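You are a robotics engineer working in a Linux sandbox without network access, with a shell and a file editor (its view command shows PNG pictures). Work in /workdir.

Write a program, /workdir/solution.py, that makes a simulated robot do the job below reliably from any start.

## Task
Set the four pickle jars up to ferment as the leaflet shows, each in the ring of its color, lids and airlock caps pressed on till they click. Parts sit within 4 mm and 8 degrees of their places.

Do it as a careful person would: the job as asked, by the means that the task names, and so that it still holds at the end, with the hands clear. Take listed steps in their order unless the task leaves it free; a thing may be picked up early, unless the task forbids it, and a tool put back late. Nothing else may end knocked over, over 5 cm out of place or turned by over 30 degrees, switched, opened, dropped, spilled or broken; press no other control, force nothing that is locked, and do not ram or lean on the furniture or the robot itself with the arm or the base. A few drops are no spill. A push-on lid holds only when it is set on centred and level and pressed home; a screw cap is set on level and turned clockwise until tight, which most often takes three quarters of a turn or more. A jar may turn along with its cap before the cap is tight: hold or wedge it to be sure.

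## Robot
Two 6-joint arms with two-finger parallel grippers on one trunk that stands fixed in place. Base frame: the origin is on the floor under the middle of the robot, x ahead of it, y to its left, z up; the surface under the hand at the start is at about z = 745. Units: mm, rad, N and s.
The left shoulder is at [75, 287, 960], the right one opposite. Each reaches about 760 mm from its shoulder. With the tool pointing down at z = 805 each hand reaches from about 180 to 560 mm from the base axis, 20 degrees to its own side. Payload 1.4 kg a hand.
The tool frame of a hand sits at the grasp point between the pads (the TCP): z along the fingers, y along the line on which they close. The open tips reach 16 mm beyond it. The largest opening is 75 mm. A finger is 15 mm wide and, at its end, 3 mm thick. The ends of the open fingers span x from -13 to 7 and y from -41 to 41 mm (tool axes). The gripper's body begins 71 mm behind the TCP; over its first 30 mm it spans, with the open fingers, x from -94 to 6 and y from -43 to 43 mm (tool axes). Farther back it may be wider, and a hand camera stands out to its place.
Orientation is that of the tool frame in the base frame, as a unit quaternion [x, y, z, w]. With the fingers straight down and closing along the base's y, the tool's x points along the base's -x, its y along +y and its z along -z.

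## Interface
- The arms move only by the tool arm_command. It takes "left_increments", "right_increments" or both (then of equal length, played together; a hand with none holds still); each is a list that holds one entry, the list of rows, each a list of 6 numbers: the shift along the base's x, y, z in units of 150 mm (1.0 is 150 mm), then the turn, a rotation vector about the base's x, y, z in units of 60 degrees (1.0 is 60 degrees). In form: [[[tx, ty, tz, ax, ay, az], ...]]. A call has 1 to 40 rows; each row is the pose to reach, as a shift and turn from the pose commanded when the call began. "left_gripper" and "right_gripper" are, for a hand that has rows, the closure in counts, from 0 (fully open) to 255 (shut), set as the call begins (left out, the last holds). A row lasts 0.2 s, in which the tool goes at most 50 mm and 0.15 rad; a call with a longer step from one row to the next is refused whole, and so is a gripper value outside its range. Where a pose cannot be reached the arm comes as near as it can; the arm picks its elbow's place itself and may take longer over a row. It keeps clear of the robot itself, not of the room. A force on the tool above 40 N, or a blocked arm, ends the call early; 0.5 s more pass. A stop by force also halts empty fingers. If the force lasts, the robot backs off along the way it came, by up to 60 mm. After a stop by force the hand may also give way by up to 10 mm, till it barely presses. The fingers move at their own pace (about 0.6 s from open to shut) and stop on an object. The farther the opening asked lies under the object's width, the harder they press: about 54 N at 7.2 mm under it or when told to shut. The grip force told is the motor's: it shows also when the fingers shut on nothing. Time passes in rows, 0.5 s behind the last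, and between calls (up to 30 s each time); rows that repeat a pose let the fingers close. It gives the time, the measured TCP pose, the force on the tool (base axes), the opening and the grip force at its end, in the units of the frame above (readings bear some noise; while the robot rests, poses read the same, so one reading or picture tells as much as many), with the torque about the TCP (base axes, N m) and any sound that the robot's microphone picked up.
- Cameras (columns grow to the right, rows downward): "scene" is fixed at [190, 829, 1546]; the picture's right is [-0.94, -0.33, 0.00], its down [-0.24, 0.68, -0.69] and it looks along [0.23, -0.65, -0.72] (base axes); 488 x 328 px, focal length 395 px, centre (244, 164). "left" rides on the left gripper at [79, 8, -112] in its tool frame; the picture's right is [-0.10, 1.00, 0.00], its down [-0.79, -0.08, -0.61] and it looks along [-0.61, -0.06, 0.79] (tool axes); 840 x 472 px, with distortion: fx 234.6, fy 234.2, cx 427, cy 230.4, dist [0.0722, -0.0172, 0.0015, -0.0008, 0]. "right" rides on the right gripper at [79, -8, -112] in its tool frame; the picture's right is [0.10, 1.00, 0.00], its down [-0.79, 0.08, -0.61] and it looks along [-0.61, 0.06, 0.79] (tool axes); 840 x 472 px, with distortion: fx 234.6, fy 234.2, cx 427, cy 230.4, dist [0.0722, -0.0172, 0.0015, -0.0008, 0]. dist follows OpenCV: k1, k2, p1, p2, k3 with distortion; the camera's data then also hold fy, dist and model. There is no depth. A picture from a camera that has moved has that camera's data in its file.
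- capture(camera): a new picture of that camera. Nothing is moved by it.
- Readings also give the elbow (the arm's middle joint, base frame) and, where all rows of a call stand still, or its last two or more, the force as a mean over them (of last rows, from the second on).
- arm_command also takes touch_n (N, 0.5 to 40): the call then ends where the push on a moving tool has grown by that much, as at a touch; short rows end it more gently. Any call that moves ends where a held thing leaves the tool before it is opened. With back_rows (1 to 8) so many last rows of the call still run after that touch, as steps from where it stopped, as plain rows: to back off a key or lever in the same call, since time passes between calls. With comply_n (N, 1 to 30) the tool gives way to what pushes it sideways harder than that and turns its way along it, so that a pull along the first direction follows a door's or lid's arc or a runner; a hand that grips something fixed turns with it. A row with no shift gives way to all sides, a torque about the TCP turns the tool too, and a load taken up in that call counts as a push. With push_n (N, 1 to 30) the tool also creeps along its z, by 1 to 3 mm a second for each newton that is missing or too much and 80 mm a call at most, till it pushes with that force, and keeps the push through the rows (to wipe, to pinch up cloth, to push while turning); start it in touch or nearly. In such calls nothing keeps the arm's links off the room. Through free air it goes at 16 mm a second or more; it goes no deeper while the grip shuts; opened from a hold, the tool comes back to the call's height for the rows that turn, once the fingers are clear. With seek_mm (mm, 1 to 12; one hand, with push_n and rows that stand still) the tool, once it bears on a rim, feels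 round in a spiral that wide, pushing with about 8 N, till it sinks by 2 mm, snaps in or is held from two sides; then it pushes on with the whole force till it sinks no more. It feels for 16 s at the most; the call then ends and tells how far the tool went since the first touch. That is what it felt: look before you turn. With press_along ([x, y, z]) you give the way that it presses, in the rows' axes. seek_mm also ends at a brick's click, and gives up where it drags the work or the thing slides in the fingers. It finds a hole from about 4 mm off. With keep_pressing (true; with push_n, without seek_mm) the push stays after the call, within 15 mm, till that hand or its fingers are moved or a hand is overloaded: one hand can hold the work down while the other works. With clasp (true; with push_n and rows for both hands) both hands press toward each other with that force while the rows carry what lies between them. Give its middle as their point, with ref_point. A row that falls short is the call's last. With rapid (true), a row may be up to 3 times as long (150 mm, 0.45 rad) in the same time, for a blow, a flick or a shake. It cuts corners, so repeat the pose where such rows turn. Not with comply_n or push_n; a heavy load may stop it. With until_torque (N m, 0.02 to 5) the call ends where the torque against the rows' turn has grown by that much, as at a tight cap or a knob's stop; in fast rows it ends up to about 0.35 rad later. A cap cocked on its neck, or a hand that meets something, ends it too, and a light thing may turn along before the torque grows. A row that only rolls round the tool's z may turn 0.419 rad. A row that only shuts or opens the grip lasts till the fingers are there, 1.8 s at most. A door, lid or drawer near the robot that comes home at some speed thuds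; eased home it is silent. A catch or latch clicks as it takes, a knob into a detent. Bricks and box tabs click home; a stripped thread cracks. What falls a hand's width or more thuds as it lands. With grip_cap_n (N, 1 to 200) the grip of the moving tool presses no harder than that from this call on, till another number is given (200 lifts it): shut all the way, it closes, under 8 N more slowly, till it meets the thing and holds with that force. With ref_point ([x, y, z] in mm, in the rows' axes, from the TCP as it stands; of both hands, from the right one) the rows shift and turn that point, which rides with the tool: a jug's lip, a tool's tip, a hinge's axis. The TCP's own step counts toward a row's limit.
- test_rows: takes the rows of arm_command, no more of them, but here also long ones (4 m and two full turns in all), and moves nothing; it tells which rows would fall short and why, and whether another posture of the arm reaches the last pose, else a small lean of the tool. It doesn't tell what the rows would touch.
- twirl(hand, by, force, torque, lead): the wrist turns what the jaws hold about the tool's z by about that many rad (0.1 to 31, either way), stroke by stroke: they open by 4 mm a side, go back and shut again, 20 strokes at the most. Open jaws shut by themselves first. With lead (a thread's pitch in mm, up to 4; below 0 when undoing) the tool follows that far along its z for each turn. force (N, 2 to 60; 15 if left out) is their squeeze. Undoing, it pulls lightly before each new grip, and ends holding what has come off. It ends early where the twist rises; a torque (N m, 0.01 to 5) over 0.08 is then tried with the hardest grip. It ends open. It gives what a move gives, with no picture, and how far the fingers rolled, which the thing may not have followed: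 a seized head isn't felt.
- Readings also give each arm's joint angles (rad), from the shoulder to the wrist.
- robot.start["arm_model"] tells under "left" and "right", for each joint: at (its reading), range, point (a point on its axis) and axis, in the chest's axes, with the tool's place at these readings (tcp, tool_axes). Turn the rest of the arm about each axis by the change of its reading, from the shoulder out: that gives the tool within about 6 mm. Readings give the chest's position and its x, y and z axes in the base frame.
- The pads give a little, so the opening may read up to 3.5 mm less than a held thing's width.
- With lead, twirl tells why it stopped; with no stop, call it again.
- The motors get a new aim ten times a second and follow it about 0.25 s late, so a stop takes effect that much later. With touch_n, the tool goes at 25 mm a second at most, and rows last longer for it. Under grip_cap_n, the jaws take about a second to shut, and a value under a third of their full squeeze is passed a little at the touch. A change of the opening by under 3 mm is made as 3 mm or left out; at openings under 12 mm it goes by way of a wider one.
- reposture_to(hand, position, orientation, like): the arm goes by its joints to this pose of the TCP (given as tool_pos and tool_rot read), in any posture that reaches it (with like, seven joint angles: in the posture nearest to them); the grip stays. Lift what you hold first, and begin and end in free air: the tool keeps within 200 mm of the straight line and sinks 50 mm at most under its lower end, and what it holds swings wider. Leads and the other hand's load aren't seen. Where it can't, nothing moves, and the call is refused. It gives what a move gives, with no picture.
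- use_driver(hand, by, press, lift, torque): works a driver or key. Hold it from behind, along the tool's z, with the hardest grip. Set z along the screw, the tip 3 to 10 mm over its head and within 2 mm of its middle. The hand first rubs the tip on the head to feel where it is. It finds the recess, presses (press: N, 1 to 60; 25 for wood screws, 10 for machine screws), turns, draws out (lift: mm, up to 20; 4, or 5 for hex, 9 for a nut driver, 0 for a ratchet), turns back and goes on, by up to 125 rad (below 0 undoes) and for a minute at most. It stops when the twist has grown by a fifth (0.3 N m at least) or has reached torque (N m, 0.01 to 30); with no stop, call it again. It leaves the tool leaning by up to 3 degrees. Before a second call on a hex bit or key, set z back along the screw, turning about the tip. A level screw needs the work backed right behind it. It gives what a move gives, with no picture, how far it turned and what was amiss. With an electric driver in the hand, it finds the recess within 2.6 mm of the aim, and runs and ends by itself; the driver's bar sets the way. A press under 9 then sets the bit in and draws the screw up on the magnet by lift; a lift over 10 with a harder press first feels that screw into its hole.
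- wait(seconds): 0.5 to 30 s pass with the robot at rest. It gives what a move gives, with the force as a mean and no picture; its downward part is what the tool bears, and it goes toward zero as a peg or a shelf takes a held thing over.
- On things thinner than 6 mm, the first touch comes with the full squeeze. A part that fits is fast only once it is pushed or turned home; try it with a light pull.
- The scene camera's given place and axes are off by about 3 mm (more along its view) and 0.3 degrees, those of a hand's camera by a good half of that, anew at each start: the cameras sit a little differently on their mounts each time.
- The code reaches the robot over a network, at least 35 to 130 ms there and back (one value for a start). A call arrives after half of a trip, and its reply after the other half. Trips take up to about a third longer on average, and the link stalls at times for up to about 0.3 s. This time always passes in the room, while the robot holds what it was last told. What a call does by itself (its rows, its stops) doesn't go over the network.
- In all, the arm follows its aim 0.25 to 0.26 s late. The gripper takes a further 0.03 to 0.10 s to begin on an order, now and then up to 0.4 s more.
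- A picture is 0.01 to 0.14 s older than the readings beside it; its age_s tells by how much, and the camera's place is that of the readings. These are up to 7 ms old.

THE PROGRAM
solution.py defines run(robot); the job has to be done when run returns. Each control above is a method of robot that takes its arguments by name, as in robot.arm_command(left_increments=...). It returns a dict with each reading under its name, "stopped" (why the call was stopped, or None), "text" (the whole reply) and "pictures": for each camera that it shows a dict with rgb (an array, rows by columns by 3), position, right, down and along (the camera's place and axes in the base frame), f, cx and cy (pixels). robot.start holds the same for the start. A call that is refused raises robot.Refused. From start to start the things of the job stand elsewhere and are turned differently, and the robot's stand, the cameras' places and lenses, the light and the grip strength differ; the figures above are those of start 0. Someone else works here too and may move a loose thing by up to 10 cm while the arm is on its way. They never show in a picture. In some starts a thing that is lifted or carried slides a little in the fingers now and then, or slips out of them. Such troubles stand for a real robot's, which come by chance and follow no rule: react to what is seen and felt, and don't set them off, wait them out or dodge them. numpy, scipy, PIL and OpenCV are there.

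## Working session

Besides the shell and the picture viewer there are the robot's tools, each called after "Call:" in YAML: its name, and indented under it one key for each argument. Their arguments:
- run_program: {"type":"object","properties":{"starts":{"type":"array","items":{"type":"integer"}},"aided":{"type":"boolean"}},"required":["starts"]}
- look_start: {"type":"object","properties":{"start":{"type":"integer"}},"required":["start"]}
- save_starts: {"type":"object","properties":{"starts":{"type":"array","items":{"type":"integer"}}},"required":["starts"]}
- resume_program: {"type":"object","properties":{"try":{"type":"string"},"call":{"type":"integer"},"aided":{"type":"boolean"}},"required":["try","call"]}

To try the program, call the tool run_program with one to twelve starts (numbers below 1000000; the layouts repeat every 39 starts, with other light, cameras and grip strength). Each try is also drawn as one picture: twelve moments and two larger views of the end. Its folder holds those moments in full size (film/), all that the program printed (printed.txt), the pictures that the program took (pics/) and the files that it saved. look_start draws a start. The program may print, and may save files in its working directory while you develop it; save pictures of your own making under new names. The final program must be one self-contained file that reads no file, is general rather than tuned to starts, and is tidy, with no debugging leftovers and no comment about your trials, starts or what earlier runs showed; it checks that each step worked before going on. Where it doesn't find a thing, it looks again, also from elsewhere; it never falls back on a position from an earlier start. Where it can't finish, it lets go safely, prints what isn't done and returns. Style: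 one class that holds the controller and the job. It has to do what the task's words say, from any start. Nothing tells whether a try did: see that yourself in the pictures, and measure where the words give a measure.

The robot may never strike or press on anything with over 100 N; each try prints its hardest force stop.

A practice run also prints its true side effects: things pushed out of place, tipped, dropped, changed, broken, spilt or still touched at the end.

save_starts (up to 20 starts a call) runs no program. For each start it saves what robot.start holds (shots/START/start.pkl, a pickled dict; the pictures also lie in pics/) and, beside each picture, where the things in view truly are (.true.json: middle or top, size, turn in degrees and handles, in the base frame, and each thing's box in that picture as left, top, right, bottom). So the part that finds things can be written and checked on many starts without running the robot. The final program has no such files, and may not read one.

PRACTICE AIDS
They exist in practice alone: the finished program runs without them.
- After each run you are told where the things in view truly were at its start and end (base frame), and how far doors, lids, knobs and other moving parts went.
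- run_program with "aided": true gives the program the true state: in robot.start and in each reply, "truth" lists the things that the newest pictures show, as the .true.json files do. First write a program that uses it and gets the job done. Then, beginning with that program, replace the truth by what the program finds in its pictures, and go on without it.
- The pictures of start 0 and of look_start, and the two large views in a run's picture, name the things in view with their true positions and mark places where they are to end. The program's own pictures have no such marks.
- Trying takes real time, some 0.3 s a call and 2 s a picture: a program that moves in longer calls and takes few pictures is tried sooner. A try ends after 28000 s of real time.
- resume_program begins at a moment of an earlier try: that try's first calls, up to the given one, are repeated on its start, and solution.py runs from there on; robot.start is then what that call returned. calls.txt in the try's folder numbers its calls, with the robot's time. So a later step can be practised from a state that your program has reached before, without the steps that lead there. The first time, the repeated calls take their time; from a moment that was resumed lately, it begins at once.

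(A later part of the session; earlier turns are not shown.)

```bash
cd /workdir && cat src/30_shapes.py src/40_fit.py
```

```text
# ------------------------------------------------------------------------------------ shapes
# A block is an upright prism with rounded corners and perhaps a bore: its middle x and y, half
# sides, corner radius, bore radius, low and high. Blocks take up room. Convex solids, given by
# 14 planes (outward normal and offset), hide what lies behind them. Circles (x, y, radius,
# height) and walls (blocks) show as edges in a picture. All are in the thing's own frame.


def drum(radius, low, high, bore=-1e4, at=(0, 0)):
    return (*at, 0, 0, radius, bore, low, high)


def box(x, y, z):
    return (np.mean(x), np.mean(y), np.ptp(x) / 2, np.ptp(y) / 2, 0, -1e4, min(z), max(z))


def drum_solids(drums):
    around = np.arange(12) * np.pi / 6
    normals = np.c_[np.cos(around), np.sin(around)]
    planes = np.zeros((len(drums), 14, 4))
    planes[:, :12, :2] = normals
    planes[:, :12, 3] = -drums[:, :2] @ normals.T - 0.966 * drums[:, 4:5]
    planes[:, 12:, 2] = [-1, 1]
    planes[:, 12:, 3] = drums[:, 6:] * [1, -1]
    return planes


def shape(blocks, opaque=(), circles=(), walls=(), top=None):
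    """The figures of a kind of thing; extent and span are its reach from its foot and its middle."""
    blocks = np.array(blocks, float)
    reach, height = norm(np.abs(blocks[:, :2]) + blocks[:, 2:4]) + blocks[:, 4], blocks[:, 7].max()
    corners = np.array([(-1, -1, 1), (1, -1, 1), (1, 1, 1), (-1, 1, 1)]) * top if top else np.zeros((0, 3))
    return Record(blocks=blocks, solids=drum_solids(np.reshape(opaque, (-1, 8))), walls=np.reshape(walls, (-1, 8)),
                  circles=[(0, 0, *circle)[-4:] for circle in circles], corners=corners, height=height,
                  radius=blocks[:, 4].max(), extent=np.hypot(reach.max(), np.abs(blocks[:, 6:]).max()),
                  span=np.hypot(reach.max(), height / 2))


RING_PLACES = {"green": (-50, 50), "orange": (50, 50), "purple": (-50, -50), "yellow": (50, -50)}
RINGS = [drum(38.8, 15, 35, 32, at) for at in RING_PLACES.values()]
SOCKETS = [drum(13.6, 10, 30, at=(x, -95)) for x in (-105, -35, 35, 105)]
PLANK = box((-140, 140), (-135, 135), (0, 10))
SHAPES = {
    "caddy": shape(RINGS + [box((-100, 100), (-100, 100), (0, 15))], RINGS,
                   [(*at, 38.8, height) for at in RING_PLACES.values() for height in (15.2, 35)], RINGS),
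    "board": shape([PLANK], top=(140, 135, 10)),
    "rack": shape(SOCKETS + [PLANK], SOCKETS, [(*socket[:2], *circle) for socket in SOCKETS
                                               for circle in ((13.6, 10.5), (13.6, 30), (5, 30))], SOCKETS, (140, 135, 10)),
    "jar": shape([drum(30, 0, 66), drum(30, 66, 85, 27), drum(26, 85, 98, 24)], [drum(27.4, 0, 65.5)],
                 [(30, 2), (27.5, 65.5), (25.5, 98)], [drum(29.5, 3, 78), drum(25.7, 88, 97)]),
    "weight": shape([drum(22, 0, 8), drum(7.5, 8, 26)], [drum(21.7, 0.4, 7.7), drum(7.3, 8, 23.3)],
                    [(21.7, 0.4), (21.8, 7.7), (7.6, 23.3)], [drum(21.8, 0, 8), drum(7.3, 9, 23)]),
    "lid": shape([drum(30, 0, 13), drum(12.7, 13, 26)], [drum(29.6, 0, 13), drum(12.4, 13, 26)],
                 [(29.6, 0), (30, 13), (12.4, 13.3), (12.6, 26)], [drum(30, 0, 13), drum(12.6, 13, 26)]),
    "airlock": shape([drum(4.5, 0, 18), drum(15, 18, 60)], [],
                     [(14.7, 60), (13.6, 18.6), (8.9, 49.3)],
                     [drum(14.8, 20, 59), drum(4.7, 0, 15), drum(9, 26, 48)]),
    "cap": shape([drum(18, 0, 12)], [drum(17.5, 0.6, 11.4)],
                 [(17.7, 0.6), (17.5, 11.4), (15.3, 0.3)], [drum(17.6, 0, 11.7)]),
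}
PARTS = ("jar", "weight", "lid", "airlock", "cap")


def thing_at(kind, p, r=np.eye(3), **more):
    """A thing of a kind, with its foot at p and its axis along the z of rotation r."""
    return Record(kind=kind, shape=SHAPES[kind], p=np.array(p, float), r=r, seated=kind not in PARTS,
                  doubts=0, **more)


def obstacle(blocks, p=np.zeros(3), r=np.eye(3)):
    return Record(kind="obstacle", shape=shape(blocks), p=p, r=r)


def distance(points, thing, limit=70.0):
    """The signed distance of points from a thing, up to the limit."""
    blocks, result = thing.shape.blocks, np.full(len(points), limit)
    reach = blocks[:, 2:4] + blocks[:, 4:5]
    low = np.r_[(blocks[:, :2] - reach).min(0), blocks[:, 6].min()] - limit
    high = np.r_[(blocks[:, :2] + reach).max(0), blocks[:, 7].max()] + limit
    x, y, z = thing.r.T @ points.T - (thing.r.T @ thing.p)[:, None]
    near = np.flatnonzero((z < high[2]) & (x > low[0]) & (x < high[0]) & (y > low[1]) & (y < high[1]) & (z > low[2]))
    x, y, z = x[near], y[near], z[near]
    for at_x, at_y, half_x, half_y, radius, bore, bottom, top in blocks:
        out = corner(np.abs(x - at_x) - half_x, np.abs(y - at_y) - half_y)
        gap = corner(np.maximum(out - radius, bore - out), np.maximum(bottom - z, z - top))
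        result[near] = np.minimum(result[near], gap)
    return result


def corner(a, b):
    """The signed distance from the corner of two square faces, given the distances from each."""
    return np.sqrt(np.maximum(a, 0)**2 + np.maximum(b, 0)**2) + np.minimum(np.maximum(a, b), 0)


def rim_points(kind):
    """Points round the edges and walls of a part, in its own frame."""
    a = np.arange(10) * np.pi / 5
    return np.vstack([np.c_[radius * np.cos(a), radius * np.sin(a), np.full(10, height)]
                      for *_, radius, _, low, high in SHAPES[kind].blocks
                      for height in np.linspace(low, high, 2 + int((high - low) / 25))])


def placed(solids, p, r):
    normals = solids[..., :3] @ r.T
    return np.concatenate([normals, solids[..., 3:] - normals @ p[:, None]], -1)


def blocked(origin, points, solids):
    """Which points are hidden from the origin by any of the solids."""
    rays, planes = np.float32(points - origin), solids.transpose(1, 0, 2)
    start = np.float32(planes[..., :3] @ origin + planes[..., 3])
    rise = np.float32(planes[..., :3]) @ rays.T
    cross = -start[..., None] / np.where(np.abs(rise) < 1e-9, 1e-9, rise)
    enter = np.where(rise <= -1e-9, cross, 0).max(0)
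    leave = np.where(rise > -1e-9, cross, 1).min(0)
    return (enter < np.minimum(leave, 1)).any(0)


# The hand is made of lofts: stacks of rectangles (z, x from, x to, y from, y to) in the tool frame.

FINGER = np.array([(16, -4, 4, 0, 2.5), (0, -13, 5, 0, 5.5), (-20, -31, 6, 0, 12), (-38, -56, 6, 0, 18),
                   (-52, -90, 6, 0, 24), (-71, -90, 6, 0, 27)])
CAMERA = np.array([79.0, 0.0, -112.0])


def hand_lofts(hand, opening):
    """The camera, its stalk, the gripper's neck and body, and the two fingers."""
    y, finger = 8 * SIDE[hand], FINGER + [0, 0, 0, opening / 2, opening / 2]
    return [np.array(loft, float) for loft in (
        [(-109, 74, 97, y - 10, y + 10), (-132, 74, 97, y - 10, y + 10)],
        [(-120, -16, 74, y - 6, y + 6), (-132, -16, 74, y - 6, y + 6)],
        [(-90, -98, -16, -30, 30), (-190, -74, -16, -30, 30)],
        [(-59, -94, 6, -43, 43), (-90, -94, 6, -46, 46)],
        finger, finger[:, [0, 1, 2, 4, 3]] * [1, 1, 1, -1, -1])]


def loft_solids(lofts, grow):
    near, far = np.vstack([loft[:-1] for loft in lofts]), np.vstack([loft[1:] for loft in lofts])
    slope, sign = (far - near)[:, 1:] / (far - near)[:, :1], np.array([-1, 1, -1, 1])
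    planes = np.zeros((len(near), 6, 4))
    planes[:, range(6), [0, 0, 1, 1, 2, 2]] = [*sign, 1, -1]
    planes[:, :4, 2] = -sign * slope
    planes[:, :, 3] = np.c_[-sign * (near[:, 1:] - slope * near[:, :1]), -near[:, 0], far[:, 0]] - grow
    return planes[:, np.arange(14) % 6]


@functools.cache
def hand_points(hand, opening):
    """Points on the hand's skin, closest together at the fingertips."""
    points = []
    for loft in hand_lofts(hand, opening):
        levels = [z for z in (16, 11, 6, 0, -6, -13, -20, -29, -38, -120, -155) if loft[-1, 0] < z < loft[0, 0]]
        for z in {*levels, *loft[:, 0]}:
            x0, x1, y0, y1 = (np.interp(-z, -loft[:, 0], column) for column in loft.T[1:])
            step = min(9 + (16 - z) / 4, 26)
            xs, ys = (np.linspace(a, b, 1 + int(np.ceil((b - a) / step))) for a, b in ((x0, x1), (y0, y1)))
            points += [(x, y, z) for x in xs for y in ys if x in (x0, x1) or y in (y0, y1)]
    return np.array(points)


def links(hand, q):
    """The arm's links as rods: their ends and radii."""
    shoulder, elbow, knuckle, wrist, _, r = chain(hand, q)
    across = unit(np.cross(elbow - shoulder, knuckle - elbow))
    motor = wrist + 80 * unit(np.cross(wrist - knuckle, across))
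    return [(shoulder, elbow, 45), (elbow, knuckle, 42), (knuckle, wrist, 40), (wrist, motor, 36)]


def arm_points(arm, q, opening, load):
    """Points of the arm, hand and load (tool frame) at each set of angles, and each one's radius."""
    p, r = true_pose(arm.hand, arm.error, q)
    skin = np.vstack([hand_points(arm.hand, round(opening)), load])
    points, radii = [p[:, None] + skin @ r.transpose(0, 2, 1)], [np.clip(-skin[:, 2] / 25 - 0.5, 0, 4)]
    shares = [0.8, 1], np.arange(1, 8) / 7, [0.5, 1], [0.5, 1]
    for (start, end, radius), share in zip(links(arm.hand, q), shares):
        points.append(start[:, None] + (end - start)[:, None] * np.array(share)[:, None])
        radii.append(np.full(len(share), radius))
    return np.concatenate(points, 1), np.concatenate(radii)


def hand_blocks(hand, opening):
    return [box((min(a[1], b[1]), max(a[2], b[2])), (min(a[3], b[3]), max(a[4], b[4])), (a[0], b[0]))
            for loft in hand_lofts(hand, opening) for a, b in zip(loft, loft[1:])]


def arm_obstacles(arm, q, opening):
    """The hand and the links of an arm at these motor angles."""
    return [obstacle(hand_blocks(arm.hand, opening), *true_pose(arm.hand, arm.error, q))] + [
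        obstacle([drum(radius, -radius, norm(end - start) + radius)], start, align(UP, end - start))
        for start, end, radius in links(arm.hand, q)]


# --------------------------------------------------------------------------- contour fitting
# A thing is a record with its kind, its foot p and its rotation r, whose z is its axis. A twist
# is a shift and a turn about the thing's middle.

VIEW_SLACK = np.array([0.6] * 3 + [0.003] * 3)


def middle(thing):
    return thing.p + thing.r[:, 2] * thing.shape.height / 2


def twisted(thing, twist):
    centre, r = middle(thing), rot(twist[3:])
    return Record(**{**vars(thing), "p": centre + twist[:3] + r @ (thing.p - centre), "r": r @ thing.r})


def move_to(thing, pose):
    thing.p, thing.r = pose.p, pose.r


def outline(thing, eye):
    """Points on a thing's edges as seen from the eye, each with the step to its neighbour."""
    figure, eye = thing.shape, thing.r.T @ (eye - thing.p)
    points, steps = [], []
    for x, y, radius, height in figure.circles:
        count = int(12 + 1.2 * radius)
        a = np.arange(count) * 2 * np.pi / count
        points.append(np.c_[x + radius * np.cos(a), y + radius * np.sin(a), np.full(count, height)])
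        steps.append(np.c_[-np.sin(a), np.cos(a), 0 * a] * 2 * np.pi * radius / count)
    for x, y, _, _, radius, _, low, high in figure.walls:
        count = max(2, int((high - low) / 3))
        half = np.arccos(min(1, radius / np.hypot(eye[0] - x, eye[1] - y)))
        for a in np.arctan2(eye[1] - y, eye[0] - x) + np.array([-half, half]):
            heights = low + (high - low) * (np.arange(count) + 0.5) / count
            points.append(np.c_[np.tile([x + radius * np.cos(a), y + radius * np.sin(a)], (count, 1)), heights])
            steps.append(np.tile(UP * (high - low) / count, (count, 1)))
    for start, end in zip(figure.corners, np.roll(figure.corners, 1, 0)):
        points.append(np.linspace(start, end, 42)[1:-1])
        steps.append(np.tile((end - start) / 41, (40, 1)))
    points, steps = np.vstack(points), np.vstack(steps)
    shown = ~blocked(eye, points, figure.solids + [0, 0, 0, 0.2])
    return points[shown] @ thing.r.T + thing.p, steps[shown] @ thing.r.T


def edge_marks(thing, view, reach, solids):
    """The picture's edges within reach (mm) across the thing's outline, or None if out of view.

    For each outline point: how its place across the edge (px) changes with a twist, the offsets
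    and strengths of the edges near it, and its weight.
    """
    points, steps = outline(thing, view.position)
    pixels, depth = project(view, points)
    keep = (depth > 40) & ((pixels > 3) & (pixels < view.size - 4)).all(1)
    if keep.sum() >= 8:
        keep[keep] = ~blocked(view.position, points[keep], solids)
    if keep.sum() < 8:
        return None
    points, steps, pixels = points[keep], steps[keep], pixels[keep]
    slope = (project(view, points[:, None] + 0.1 * np.eye(3))[0] - pixels[:, None]) / 0.1
    along = apply(slope.transpose(0, 2, 1), steps)
    tangent = unit(along)
    normal = tangent[:, ::-1] * [1, -1]
    shift = apply(slope, normal)
    width = int(min(4 + reach * np.median(norm(shift)), 40))
    offsets = np.arange(-width - 1, width + 1.1, 0.5, dtype=np.float32)
    profile = np.float32(0)
    for side in (-1.3, 0, 1.3):
        grid = ((pixels + side * tangent)[:, None] + offsets[:, None] * normal[:, None]).astype(np.float32)
        profile = profile + cv2.remap(view.smooth, grid, None, cv2.INTER_LINEAR, borderMode=cv2.BORDER_REPLICATE)
    step = np.sqrt((profile[:, 3:] - profile[:, :-3])**2 @ np.ones(3, np.float32)) / 4.5
    left, mid, right = step[:, :-2], step[:, 1:-1], step[:, 2:]
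    peak = np.where((mid > left) & (mid >= right), mid, 0)
    where = offsets[2:-3] + 0.25 + 0.25 * (left - right) / np.minimum(left - 2 * mid + right, -1e-6)
    order = np.argsort(-peak, 1)[:, :int(2 + width / 2)]
    peak, where = np.take_along_axis(peak, order, 1), np.take_along_axis(where, order, 1)
    level = 5 + 0.15 * peak[:, :1]
    return Record(slope=np.hstack([shift, np.cross(points - middle(thing), shift)]), where=where * (peak > 0),
                  strength=peak**2 / (peak**2 + level**2), weight=np.minimum(norm(along) / 3, 1),
                  width=width, pixels=pixels, normal=normal, view=view)


def edge_support(marks, offsets, blur):
    """How well offsets (px, one row for each outline point) are backed by edges: 0 to 1."""
    best = 0
    for where, strength in zip(marks.where.T[..., None], marks.strength.T[..., None]):
        best = np.maximum(best, strength * np.exp((offsets - where)**2 * (-0.5 / blur**2)))
    return best


def search_twist(marks, spread, random):
    """The twist that puts most of the outline on edges, by a narrowing random search."""
    width = max(m.width for m in marks) + 4
    grid = np.arange(-width, width + 0.1, 0.5, dtype=np.float32)
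    slope = np.float32(np.vstack([m.slope for m in marks]) @ spread)
    weight = np.float32(np.concatenate([m.weight for m in marks]))
    rows = np.arange(len(slope), dtype=np.int32)[:, None] * len(grid)
    size = spread.shape[1]
    best, cloud = np.zeros((1, size)), random.normal(size=(1200, size))
    for blur, keep, shrink in ((1.8, 30, 0.35), (1.3, 12, 0.15), (0.9, 6, 0.06), (0.9, 1, 0)):
        table = np.vstack([edge_support(m, grid[None], blur) for m in marks])
        cloud = np.vstack([best, cloud], dtype=np.float32)
        cell = np.clip(slope @ (2 * cloud.T) + (2 * width + 0.5), 0, len(grid) - 1).astype(np.int32)
        score = weight @ table.take(rows + cell) / weight.sum() - 0.004 * np.sum(cloud**2, 1)
        best = cloud[np.argsort(-score)[:keep]]
        cloud = np.repeat(best, 480 // keep, 0) + shrink * random.normal(size=(480 // keep * keep, size))
    return spread @ best[0]


def camera_design(marks, thing):
    """How the outline's offsets change with a shift and a turn of the camera."""
    shift, spin = marks.slope[:, :3], marks.slope[:, 3:]
    return -np.hstack([shift, spin + np.cross(middle(thing) - marks.view.position, shift)])


def cover(thing, view, others):
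    """The solids of the hands, and of those other things that may hide this one in a view."""
    sight, solids = middle(thing) - view.position, [view.hands]
    for other in others:
        offset = middle(other) - view.position
        aside = offset - sight * np.clip(offset @ sight / (sight @ sight), 0, 1)
        if other is not thing and norm(aside) < other.shape.span + thing.shape.span:
            solids.append(placed(other.shape.solids, other.p, other.r))
    return np.concatenate(solids)


def all_marks(thing, views, reach, others):
    """The edges near a thing's outline in each view that shows it past the hands and other things."""
    marks = [edge_marks(thing, view, reach, cover(thing, view, others)) for view in views]
    return [m for m in marks if m is not None]


def support(marks):
    """The share of an outline that lies on edges, and how much outline there is."""
    total = sum(m.weight.sum() for m in marks)
    return sum(m.weight @ edge_support(m, np.zeros((1, 1)), 0.9)[:, 0] for m in marks) / (total + 1), total


def spread_of(thing, shift, lift, tilt):
    """Twists for a unit normal: shifts sideways and up (mm), and a part's tilts or a base's turn (rad)."""
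    turns = thing.r[:, :2] if thing.kind in PARTS else thing.r[:, 2:]
    return linalg.block_diag(np.diag([shift, shift, lift]), tilt * turns)


def search(thing, views, spread, others):
    """The thing moved, within about twice the spread, to where its outline fits best."""
    reach = 2.5 * (np.abs(spread[:3]).max() + np.abs(spread[3:]).max() * thing.shape.height / 2)
    marks = all_marks(thing, views, reach, others)
    return twisted(thing, search_twist(marks, spread, np.random.default_rng(0))) if marks else thing


def adjust(things, spreads, views, others, priors=None, calibration=None):
    """Robust least squares on the poses of things and the slack of the views, in place.

    Each thing is drawn to its prior pose within its spread. With a calibration, the arms' error
    models are corrected as well. Returns each thing's support.
    """
    shared = len(calibration.doubt) if calibration else 0
    slacks = [np.c_[error_slope(view, calibration.errors[view.hand]) @ calibration.doubt, np.diag(VIEW_SPREAD)]
              if calibration else np.diag(VIEW_SLACK) for view in views]
    own = [np.r_[:shared, shared + 6 * k:shared + 6 * k + 6] for k in range(len(views))]
    first = np.cumsum([shared + 6 * len(views)] + [spread.shape[1] for spread in spreads])
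    prior, groups = np.zeros(first[-1]), []
    for thing, spread, at, old in zip(things, spreads, first, priors or things):
        back = np.r_[middle(old) - middle(thing), rotvec(align(thing.r[:, 2], old.r[:, 2]))]
        prior[at:at + spread.shape[1]] = np.linalg.lstsq(spread, back)[0]
        for marks in all_marks(thing, views, 2, others + things):
            k = next(k for k, view in enumerate(views) if view is marks.view)
            groups.append((marks, np.r_[own[k], at:at + spread.shape[1]],
                           np.hstack([camera_design(marks, thing) @ slacks[k], marks.slope @ spread])))
    state = np.zeros(len(prior))
    for blur in (1.5, 1.2, 1.0, 0.8, 0.7, 0.7):
        h, g = np.eye(len(state)), prior.copy()
        for marks, index, design in groups:
            near = np.exp(-0.5 * (((design @ state[index])[:, None] - marks.where) / blur)**2) * marks.strength
            total = near.sum(1)
            weight = marks.weight * total / (total + 0.25) / (0.6 + blur)**2
            h[np.ix_(index, index)] += design.T @ (design * weight[:, None])
            g[index] += design.T @ (weight * (near * marks.where).sum(1) / (total + 1e-9))
        state = np.linalg.solve(h, g)
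    for view, slack, index in zip(views, slacks, own):
        change = slack @ state[index]
        view.position, view.rotation = view.position + change[:3], rot(change[3:]) @ view.rotation
    for thing, spread, at in zip(things, spreads, first):
        move_to(thing, twisted(thing, spread @ state[at:at + spread.shape[1]]))
    if calibration:
        for error, change in zip(calibration.errors.values(), np.split(calibration.doubt @ state[:shared], 2)):
            error += change
    return [support(all_marks(thing, views, 1, others + things)) for thing in things]
```

```bash
cd /workdir && cat src/50_find.py
```

```text
# ------------------------------------------------------------------------------ finding things
# Each pixel is shared out among tints by how near it is to their sample colours.

PALETTE = {
    "table": [(215, 158, 118), (111, 71, 40), (207, 148, 99), (145, 100, 64)],
    "board": [(83, 67, 42), (263, 241, 178), (249, 226, 163), (191, 171, 117)],
    "caddy": [(136, 102, 90), (102, 59, 37), (103, 68, 53)],
    "mint": [(100, 129, 108), (121, 128, 97), (147, 177, 158)],
    "white": [(269, 266, 265), (104, 90, 65), (204, 178, 169)],
    "black": [(108, 104, 101), (65, 56, 47)],
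    "grey": [(107, 94, 73), (176, 169, 166), (134, 124, 111)],
    "red": [(237, 144, 121), (204, 58, 42), (185, 76, 57), (157, 28, 17)],
    "green": [(119, 160, 95), (149, 157, 107), (18, 29, 6), (87, 79, 45)],
    "orange": [(145, 84, 45), (262, 205, 117), (123, 42, 8), (264, 172, 72)],
    "purple": [(89, 61, 54), (97, 49, 59), (47, 12, 37), (174, 127, 152), (155, 92, 167)],
    "yellow": [(106, 73, 9), (267, 254, 109), (124, 96, 45), (209, 197, 117)],
}
# For each kind of part: its tints, the heights above ground at which it shows, and rings (radius, height) inside it.
LOOKS = {
    "jar": ("", (28, 50, 62), [(25, 6), (25, 25), (25, 45), (25, 64), (12, 64)]),
    "weight": ("mint", (5, 14), [(20, 1.5), (20, 7), (6, 14), (6, 23)]),
    "lid": ("white black", (8, 18), [(28, 3), (28, 12), (20, 12), (11, 24)]),
    "airlock": ("grey white", (14, 26, 42), [(2, 3), (2, 11), (12, 21), (12, 33), (12, 46), (12, 57)]),
    "cap": ("red", (5, 12), [(16, 1.5), (16, 11), (8, 6)]),
}
WOOD = np.array([1.39, 1.0, 0.655])
CELL = 4.0
GRID = np.stack(np.meshgrid(np.arange(150, 900, CELL), np.arange(-760, 760, CELL), indexing="ij"), -1)


@functools.cache
def tint_table():
    """The share of each tint for every colour of 6 bits a channel."""
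    def feature(rgb):
        return np.float32(np.log(np.add(rgb, 12.0)) @ [[12, 0, 4 / 3], [-12, 10, 4 / 3], [0, -10, 4 / 3]])

    colours = feature(np.indices((64, 64, 64)).reshape(3, -1).T * 4 + 1.5)
    near = np.array([functools.reduce(np.logaddexp, (-np.sum((colours - sample)**2, 1) for sample in feature(samples)))
                     for samples in PALETTE.values()]).T
    near = np.exp(near - near.max(1, keepdims=True))
    return near / near.sum(1, keepdims=True)


@functools.cache
def tints(names):
    """For every colour, the joint share of the named tints."""
    return tint_table()[:, [list(PALETTE).index(name) for name in names.split()]].sum(1)


def colour_code(rgb):
    """The place of colours in the tint table."""
    return np.int32(rgb) // 4 @ np.int32([4096, 64, 1])


def smoothed(rgb, balance):
    return cv2.transform(cv2.GaussianBlur(rgb, (0, 0), 0.6), np.diag(balance))


def sample(view, points):
    """The colours at which points appear in a view, and whether they are in it and clear of the hands."""
    pixels, depth = project(view, points)
    inside = np.clip(pixels, 0, view.size - 1)
    u, v = np.moveaxis(np.rint(inside).astype(int), -1, 0)
    return view.smooth[v, u], (depth > 40) & (inside == pixels).all(-1) & (view.free[v, u] > 0)


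def white_balance(views):
    """The gains that give the table its own colour in these views of one camera."""
    balance, points = np.ones(3), np.insert(patch((300, 750), (-550, 550))[::23], 2, TABLE, 1)
    colours = np.vstack([colours[shown] for colours, shown in (sample(view, points) for view in views)])
    for _ in range(3):
        wood = colours[tints("table")[colour_code(np.minimum(colours * balance, 255))] > 0.5] + 1.0
        balance = WOOD / np.median(wood / wood[:, 1:2], 0)
    return balance


def mask_hands(view):
    """Gives a view the solids of both hands, and a mask of the pixels in which neither shows."""
    view.hands = np.concatenate([
        placed(loft_solids(hand_lofts(arm.hand, opening)[2 * (arm.hand == view.hand):], 1.5),
               *true_pose(arm.hand, arm.error, q)) for arm, q, opening in view.arms])
    width, height = view.size
    pixels = np.mgrid[4:height:8, 4:width:8][::-1].reshape(2, -1).T
    rays = np.c_[unproject(view, pixels), np.ones(len(pixels))] @ view.rotation.T
    hidden = blocked(view.position, view.position + 900 * rays, view.hands).reshape(height // 8, -1)
    view.free = np.uint8(cv2.resize(np.float32(hidden), (width, height)) < 0.02)


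def colour_votes(views, points, table):
    """What a colour table says of points, as a mean over the views in which the nearer count more."""
    total, seen = 0, 0.1
    for view in views:
        colours, shown = sample(view, points)
        weight = np.float32(shown * 300.0**2 / np.maximum(np.sum((points - view.position)**2, -1), 200**2))
        total, seen = total + table[colour_code(colours)].T * weight.T, seen + weight.T
    return (total / seen).T


def tint_maps(views, heights):
    """For each tint, its share in each cell of the grid at these heights."""
    shares = colour_votes(views, np.dstack([GRID, np.broadcast_to(heights, GRID.shape[:2])]), tint_table())
    return dict(zip(PALETTE, np.moveaxis(shares, -1, 0)))


def patch(x, y):
    """Points that fill a rectangle."""
    return np.mgrid[x[0] + 1:x[1]:2, y[0] + 1:y[1]:2].reshape(2, -1).T


def best_place(kind, layers, yaws):
    """A thing on the table, placed so that each layer's points gather the most from its map."""
    best, reach = None, int(max(norm(points).max() for points, _ in layers) / CELL) + 2
    for yaw in np.radians(yaws):
        score = 0
        for points, values in layers:
            kernel = np.zeros((2 * reach + 1,) * 2, np.float32)
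            np.add.at(kernel, tuple(np.rint(points @ turn(2, yaw)[:2, :2].T / CELL + reach).astype(int).T), 1)
            score = score + cv2.filter2D(values, -1, kernel / len(points), borderType=cv2.BORDER_CONSTANT)
        if not best or score.max() > best.score:
            best = thing_at(kind, [*GRID.reshape(-1, 2)[score.argmax()], TABLE], turn(2, yaw), score=score.max())
    return best


def settle(thing, views, others, spreads):
    """Fits a thing's outline by searches of narrowing spread."""
    for spread in spreads:
        move_to(thing, search(thing, views, spread_of(thing, *spread), others))
    return thing


def evidence(thing, views, others):
    """How much more of a thing's outline lies on edges than chance would have it."""
    share, total = support(all_marks(thing, views, 1, others))
    return (share - 0.4) * total


def find_caddy(views):
    shares, around = tint_maps(views, TABLE + 35), SPINS[:, :2, 0] * 35.5
    caddy = best_place("caddy", [(around + at, shares[colour]) for colour, at in RING_PLACES.items()], range(0, 360, 4))
    return settle(caddy, views, [], [(3, 3, 0.02), (1.5, 1.5, 0.01)]) if caddy.score > 1 else None


def find_boards(views, top):
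    """The plain board and the one with the sockets."""
    shares, boards = tint_maps(views, BOARD), []
    light = np.where(top, shares["board"] - shares["table"] - shares["caddy"], -0.5)
    inside, around = patch((-140, 140), (-135, 135)), patch((-156, 156), (-151, 151))
    for _ in range(2):
        board = best_place("board", [(inside, 3 * light), (around, -2 * light)], range(0, 180, 3))
        light[(np.abs((GRID - board.p[:2]) @ board.r[:2, :2]) < 140).all(-1)] = -1
        ways = [settle(thing_at(kind, board.p, board.r @ turn(2, k * np.pi / 2)), views, [],
                       [(3, 2, 0.02), (1.5, 1, 0.01)]) for kind, count in (("board", 2), ("rack", 4))
                for k in range(count)]
        boards.append(max(ways, key=lambda way: evidence(way, views, [])))
    return boards


def find_table(wood):
    """The cells of the table top, from the share of its tint in each."""
    pieces = ndimage.label(ndimage.binary_opening(wood > 0.55, iterations=3))[0]
    cells = np.argwhere((pieces > 0) & (np.bincount(pieces.ravel()) > 1500)[pieces])[:, ::-1].astype(np.int32)
    return cv2.fillConvexPoly(np.zeros(wood.shape, np.uint8), cv2.convexHull(cells), 1) > 0


def find_leaflet(wood, bare):
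    """The leaflet that leans back from the bare table, and the cells that it covers."""
    paper = (1 - 2 * wood) * bare * (GRID[..., 0] > 500)
    edge = best_place("board", [(patch((0, 60), (-208, 208)), paper), (patch((-30, 0), (-230, 230)), -paper)],
                      range(-45, 46, 3))
    local = (GRID - edge.p[:2]) @ edge.r[:2, :2]
    return (obstacle([box((-8, 200), (-225, 225), (-100, 320))], edge.p, edge.r @ turn(1, 0.54)),
            (local[..., 0] > -20) & (np.abs(local[..., 1]) < 235 + 0.15 * local[..., 0]))


def ground_heights(grounds):
    """For each cell of the grid, the height of what a part would come to rest on."""
    heights = np.full(GRID.shape[:2], TABLE)
    for ground in grounds:
        for top in np.unique(ground.shape.blocks[:, 7]) + ground.p[2]:
            points = np.c_[GRID.reshape(-1, 2), np.full(heights.size, top - 3)]
            np.maximum(heights, top, where=distance(points, ground, 1.0).reshape(heights.shape) < -1.5, out=heights)
    return heights


def cell_of(points):
    index = np.clip(np.rint((points[..., :2] - GRID[0, 0]) / CELL), 0, np.subtract(GRID.shape[:2], 1))
    return tuple(np.moveaxis(index.astype(int), -1, 0))


def core_points(kind):
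    return np.vstack([np.c_[radius * SPINS[k % 2 * 2::4, :2, 0], np.full(9, height)]
                      for k, (radius, height) in enumerate(LOOKS[kind][2])])


def colour_match(views, points, tint, others):
    """How much of a tint the views show at sets of points, not counting those inside other things."""
    share, flat = colour_votes(views, points, tints(tint)), points.reshape(-1, 3)
    for other in others:
        if other.kind in PARTS and norm(middle(other) - flat[0]) < 130:
            share = share * (distance(flat, other, 5.0) > 2).reshape(share.shape)
    return share.mean(-1)


def resting_poses(kind, tint, views, near, heights, others):
    """The likeliest ways for a part to rest near a place, by its colour: parts, the best first."""
    figure, core, rim = SHAPES[kind], core_points(kind), rim_points(kind)
    tilts = {"jar": (18, 65, 90), "airlock": (65, 90)}.get(kind, (14, 26, 145))
    r = np.array([np.eye(3), turn(1, np.pi)] + [spin @ turn(1, np.radians(tilt)) for tilt in tilts
                                                for spin in SPINS[::2 if 60 < tilt < 100 else 4]])
    centres, shifts = np.tile(near, (len(r), 1)), np.indices((3, 3)).reshape(2, -1).T - 1
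    for step, keep in ((figure.span / 4, 24), (figure.span / 8, 14), (figure.span / 18, 14)):
        feet = centres[:, None] + step * shifts - apply(r, core.mean(0))[:, None, :2]
        feet = np.dstack([feet, np.zeros(feet.shape[:2])])
        edges = feet[:, :, None] + (rim @ r.transpose(0, 2, 1))[:, None]
        feet[..., 2] = (heights[cell_of(edges)] - edges[..., 2]).max(-1)
        score = colour_match(views, feet[:, :, None] + (core @ r.transpose(0, 2, 1))[:, None], tint, others)
        order = np.argsort(-score.max(1) - (r[:, 2, 2] > 0.999))[:keep]
        r, feet, score = r[order], feet[order, score.argmax(1)[order]], score.max(1)[order]
        centres = (feet + apply(r, core.mean(0)))[:, :2]
    return [thing_at(kind, feet[k], r[k], tint=tint, match=score[k]) for k in np.argsort(-score)]


def rate(part, views, others):
    """Notes how well a part's colour and outline are borne out; upside down is the less likely."""
    points = core_points(part.kind) @ part.r.T + part.p
    part.match = colour_match(views, points, part.tint, [other for other in others if other is not part])
    part.support = support(all_marks(part, views, 1, others))[0]
    part.score = part.match * (part.support - 0.3) * (0.8 if part.r[2, 2] < -0.3 else 1)
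    return part


def nearest_views(views, point, count):
    return sorted(views, key=lambda view: norm(view.position - point) + 1000 * ~sample(view, point)[1])[:count]


def fit_part(kind, tint, views, near, heights, others):
    """The part near a place, in the pose that its colour and its outline bear out best, or None."""
    def fit(pose):
        return rate(settle(pose, views, others, [(2.5, 2, 0.1), (1.2, 1.2, 0.04)]), views, others)

    views = nearest_views(views, np.r_[near, heights[cell_of(near)] + 20], 9)
    poses, tried = resting_poses(kind, tint, views, near, heights, others), []
    if poses[0].match < 0.22:
        return None
    for pose in sorted(poses, key=lambda pose: pose.r[2, 2] < 0.999):
        if pose.match > 0.8 * poses[0].match and len(tried) < 5 and all(
                angle_between(pose.r[:, 2], other.r[:, 2]) > 0.2 for other in tried):
            tried.append(fit(pose))
            if pose.support > 0.62 and pose.match > poses[0].match - 0.02 and pose.r[2, 2] > 0.99:
                break
    best = max(tried, key=lambda pose: pose.score)
    if 0.37 < best.support < 0.62:
        if best.r[2, 2] < 0.8:
            step, swap = 0.15 * best.shape.height, 2 * core_points(kind)[:, 2].mean() - best.shape.height
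            twists = [np.r_[(slide + flip * swap) * best.r[:, 2], flip * np.pi * best.r[:, 0]]
                      for slide in (-step, 0, step) for flip in (0, 1)]
        else:
            twists = [np.r_[0, 0, 0, 0.2 * spin[:, 0]] for spin in SPINS[::9]]
        best = max([best] + [fit(twisted(best, twist)) for twist in twists], key=lambda pose: pose.score)
    return best if best.match > 0.22 and best.support > 0.43 else None


def find_parts(wanted, views, area, heights, known):
    """Up to the wanted number of parts of each kind and tint, in the area and apart from known things."""
    terrain, found = ndimage.grey_closing(ndimage.grey_opening(heights, 7), 7), []
    for kind, tint, count in wanted:
        blur, fits = SHAPES[kind].radius / CELL / 2, []
        shares = [colour_votes(views, np.dstack([GRID, terrain + height]), tints(tint)) for height in LOOKS[kind][1]]
        strength = area * np.max([ndimage.gaussian_filter(share, blur) - 0.7 * ndimage.gaussian_filter(share, 5 * blur)
                                  for share in shares], 0)
        for thing in known + found:
            if thing.kind in PARTS:
                strength[footprint(thing)] = 0
            elif thing.kind == "caddy" and kind == "jar":
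                strength[norm(GRID - (thing.p + thing.r[:, :2] @ RING_PLACES[tint])[:2]) < 70] *= 0.4
        for _ in range(count + 4):
            near, peak, others = GRID.reshape(-1, 2)[strength.argmax()], strength.max(), known + found + fits
            if peak < (0.15 if len(fits) < count else 0.9 * min(part.strength for part in fits)):
                break
            part = fit_part(kind, tint, views, near, heights, others)
            if part and all(norm(middle(part) - middle(other)) > 22 for other in others if other.kind in PARTS):
                part.strength = peak
                strength[footprint(part)] = 0
                fits.append(part)
            strength[norm(GRID - near) < 1.3 * SHAPES[kind].radius] = 0
        fits = sorted(fits, key=lambda part: -part.score)[:count]
        for k, part in enumerate(fits):
            others = known + found + fits[:k] + fits[k + 1:]
            if part.r[2, 2] < 0.8 and any(norm(middle(part) - middle(other)) < 80 for other in fits[k + 1:] + fits[:k]):
                again = fit_part(kind, tint, views, middle(part)[:2], heights, others)
                fits[k] = again if again and again.score > part.score else part
        found += fits
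    return found


def footprint(part):
    """The cells of the grid that a part takes up, with a margin."""
    points = np.c_[GRID.reshape(-1, 2), np.full(GRID[..., 0].size, middle(part)[2])]
    return distance(points, part, 9.0).reshape(GRID.shape[:2]) < 8


def is_gone(part, view, others):
    """Whether a view shows the place of a part, but neither its colour nor its outline."""
    points = core_points(part.kind) @ part.r.T + part.p
    colours, shown = sample(view, points)
    shown &= ~blocked(view.position, points, cover(part, view, others))
    return (shown.mean() > 0.7 and tints(part.tint)[colour_code(colours[shown])].mean() < 0.1
            and support(all_marks(part, [view], 1, others))[0] < 0.42)


def refit(thing, views, others, spread):
    """Fits a thing near where it was; it is looked for farther off if that leaves it poorly borne out."""
    def fit(*spreads):
        pose = settle(Record(**vars(thing)), views, rest, spreads)
        return support(all_marks(pose, views, 1, rest))[0], pose

    rest = [other for other in others if other is not thing]
    share, pose = fit(spread)
    if share < 0.6:
        wider, farther = fit(2.5 * np.array(spread), 0.6 * np.array(spread))
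        if wider > share + 0.06:
            share, pose = wider, farther
    move_to(thing, pose)
    return share


def apart(a, b):
    """The distance between the middles of two poses of a part, and the angle between their axes."""
    return np.array([norm(middle(a) - middle(b)), angle_between(a.r[:, 2], b.r[:, 2])])


def anchor(things, views, heights, calibration):
    """Corrects the calibration with the things' outlines and with what stands flat on the ground."""
    for _ in range(2):
        priors, spreads = [], []
        for thing in things:
            ground = heights[cell_of(thing.p)] if thing.kind in PARTS else TABLE
            flat = thing.kind not in PARTS or (thing.r[2, 2] > 0.997 and abs(thing.p[2] - ground) < 2.5)
            priors.append(thing_at(thing.kind, [*thing.p[:2], ground]) if flat else thing)
            spreads.append(spread_of(thing, 8, 0.4 if flat else 5, 0.01 if flat and thing.kind in PARTS else 0.05))
        adjust(things, spreads, views, [], priors, calibration)
```

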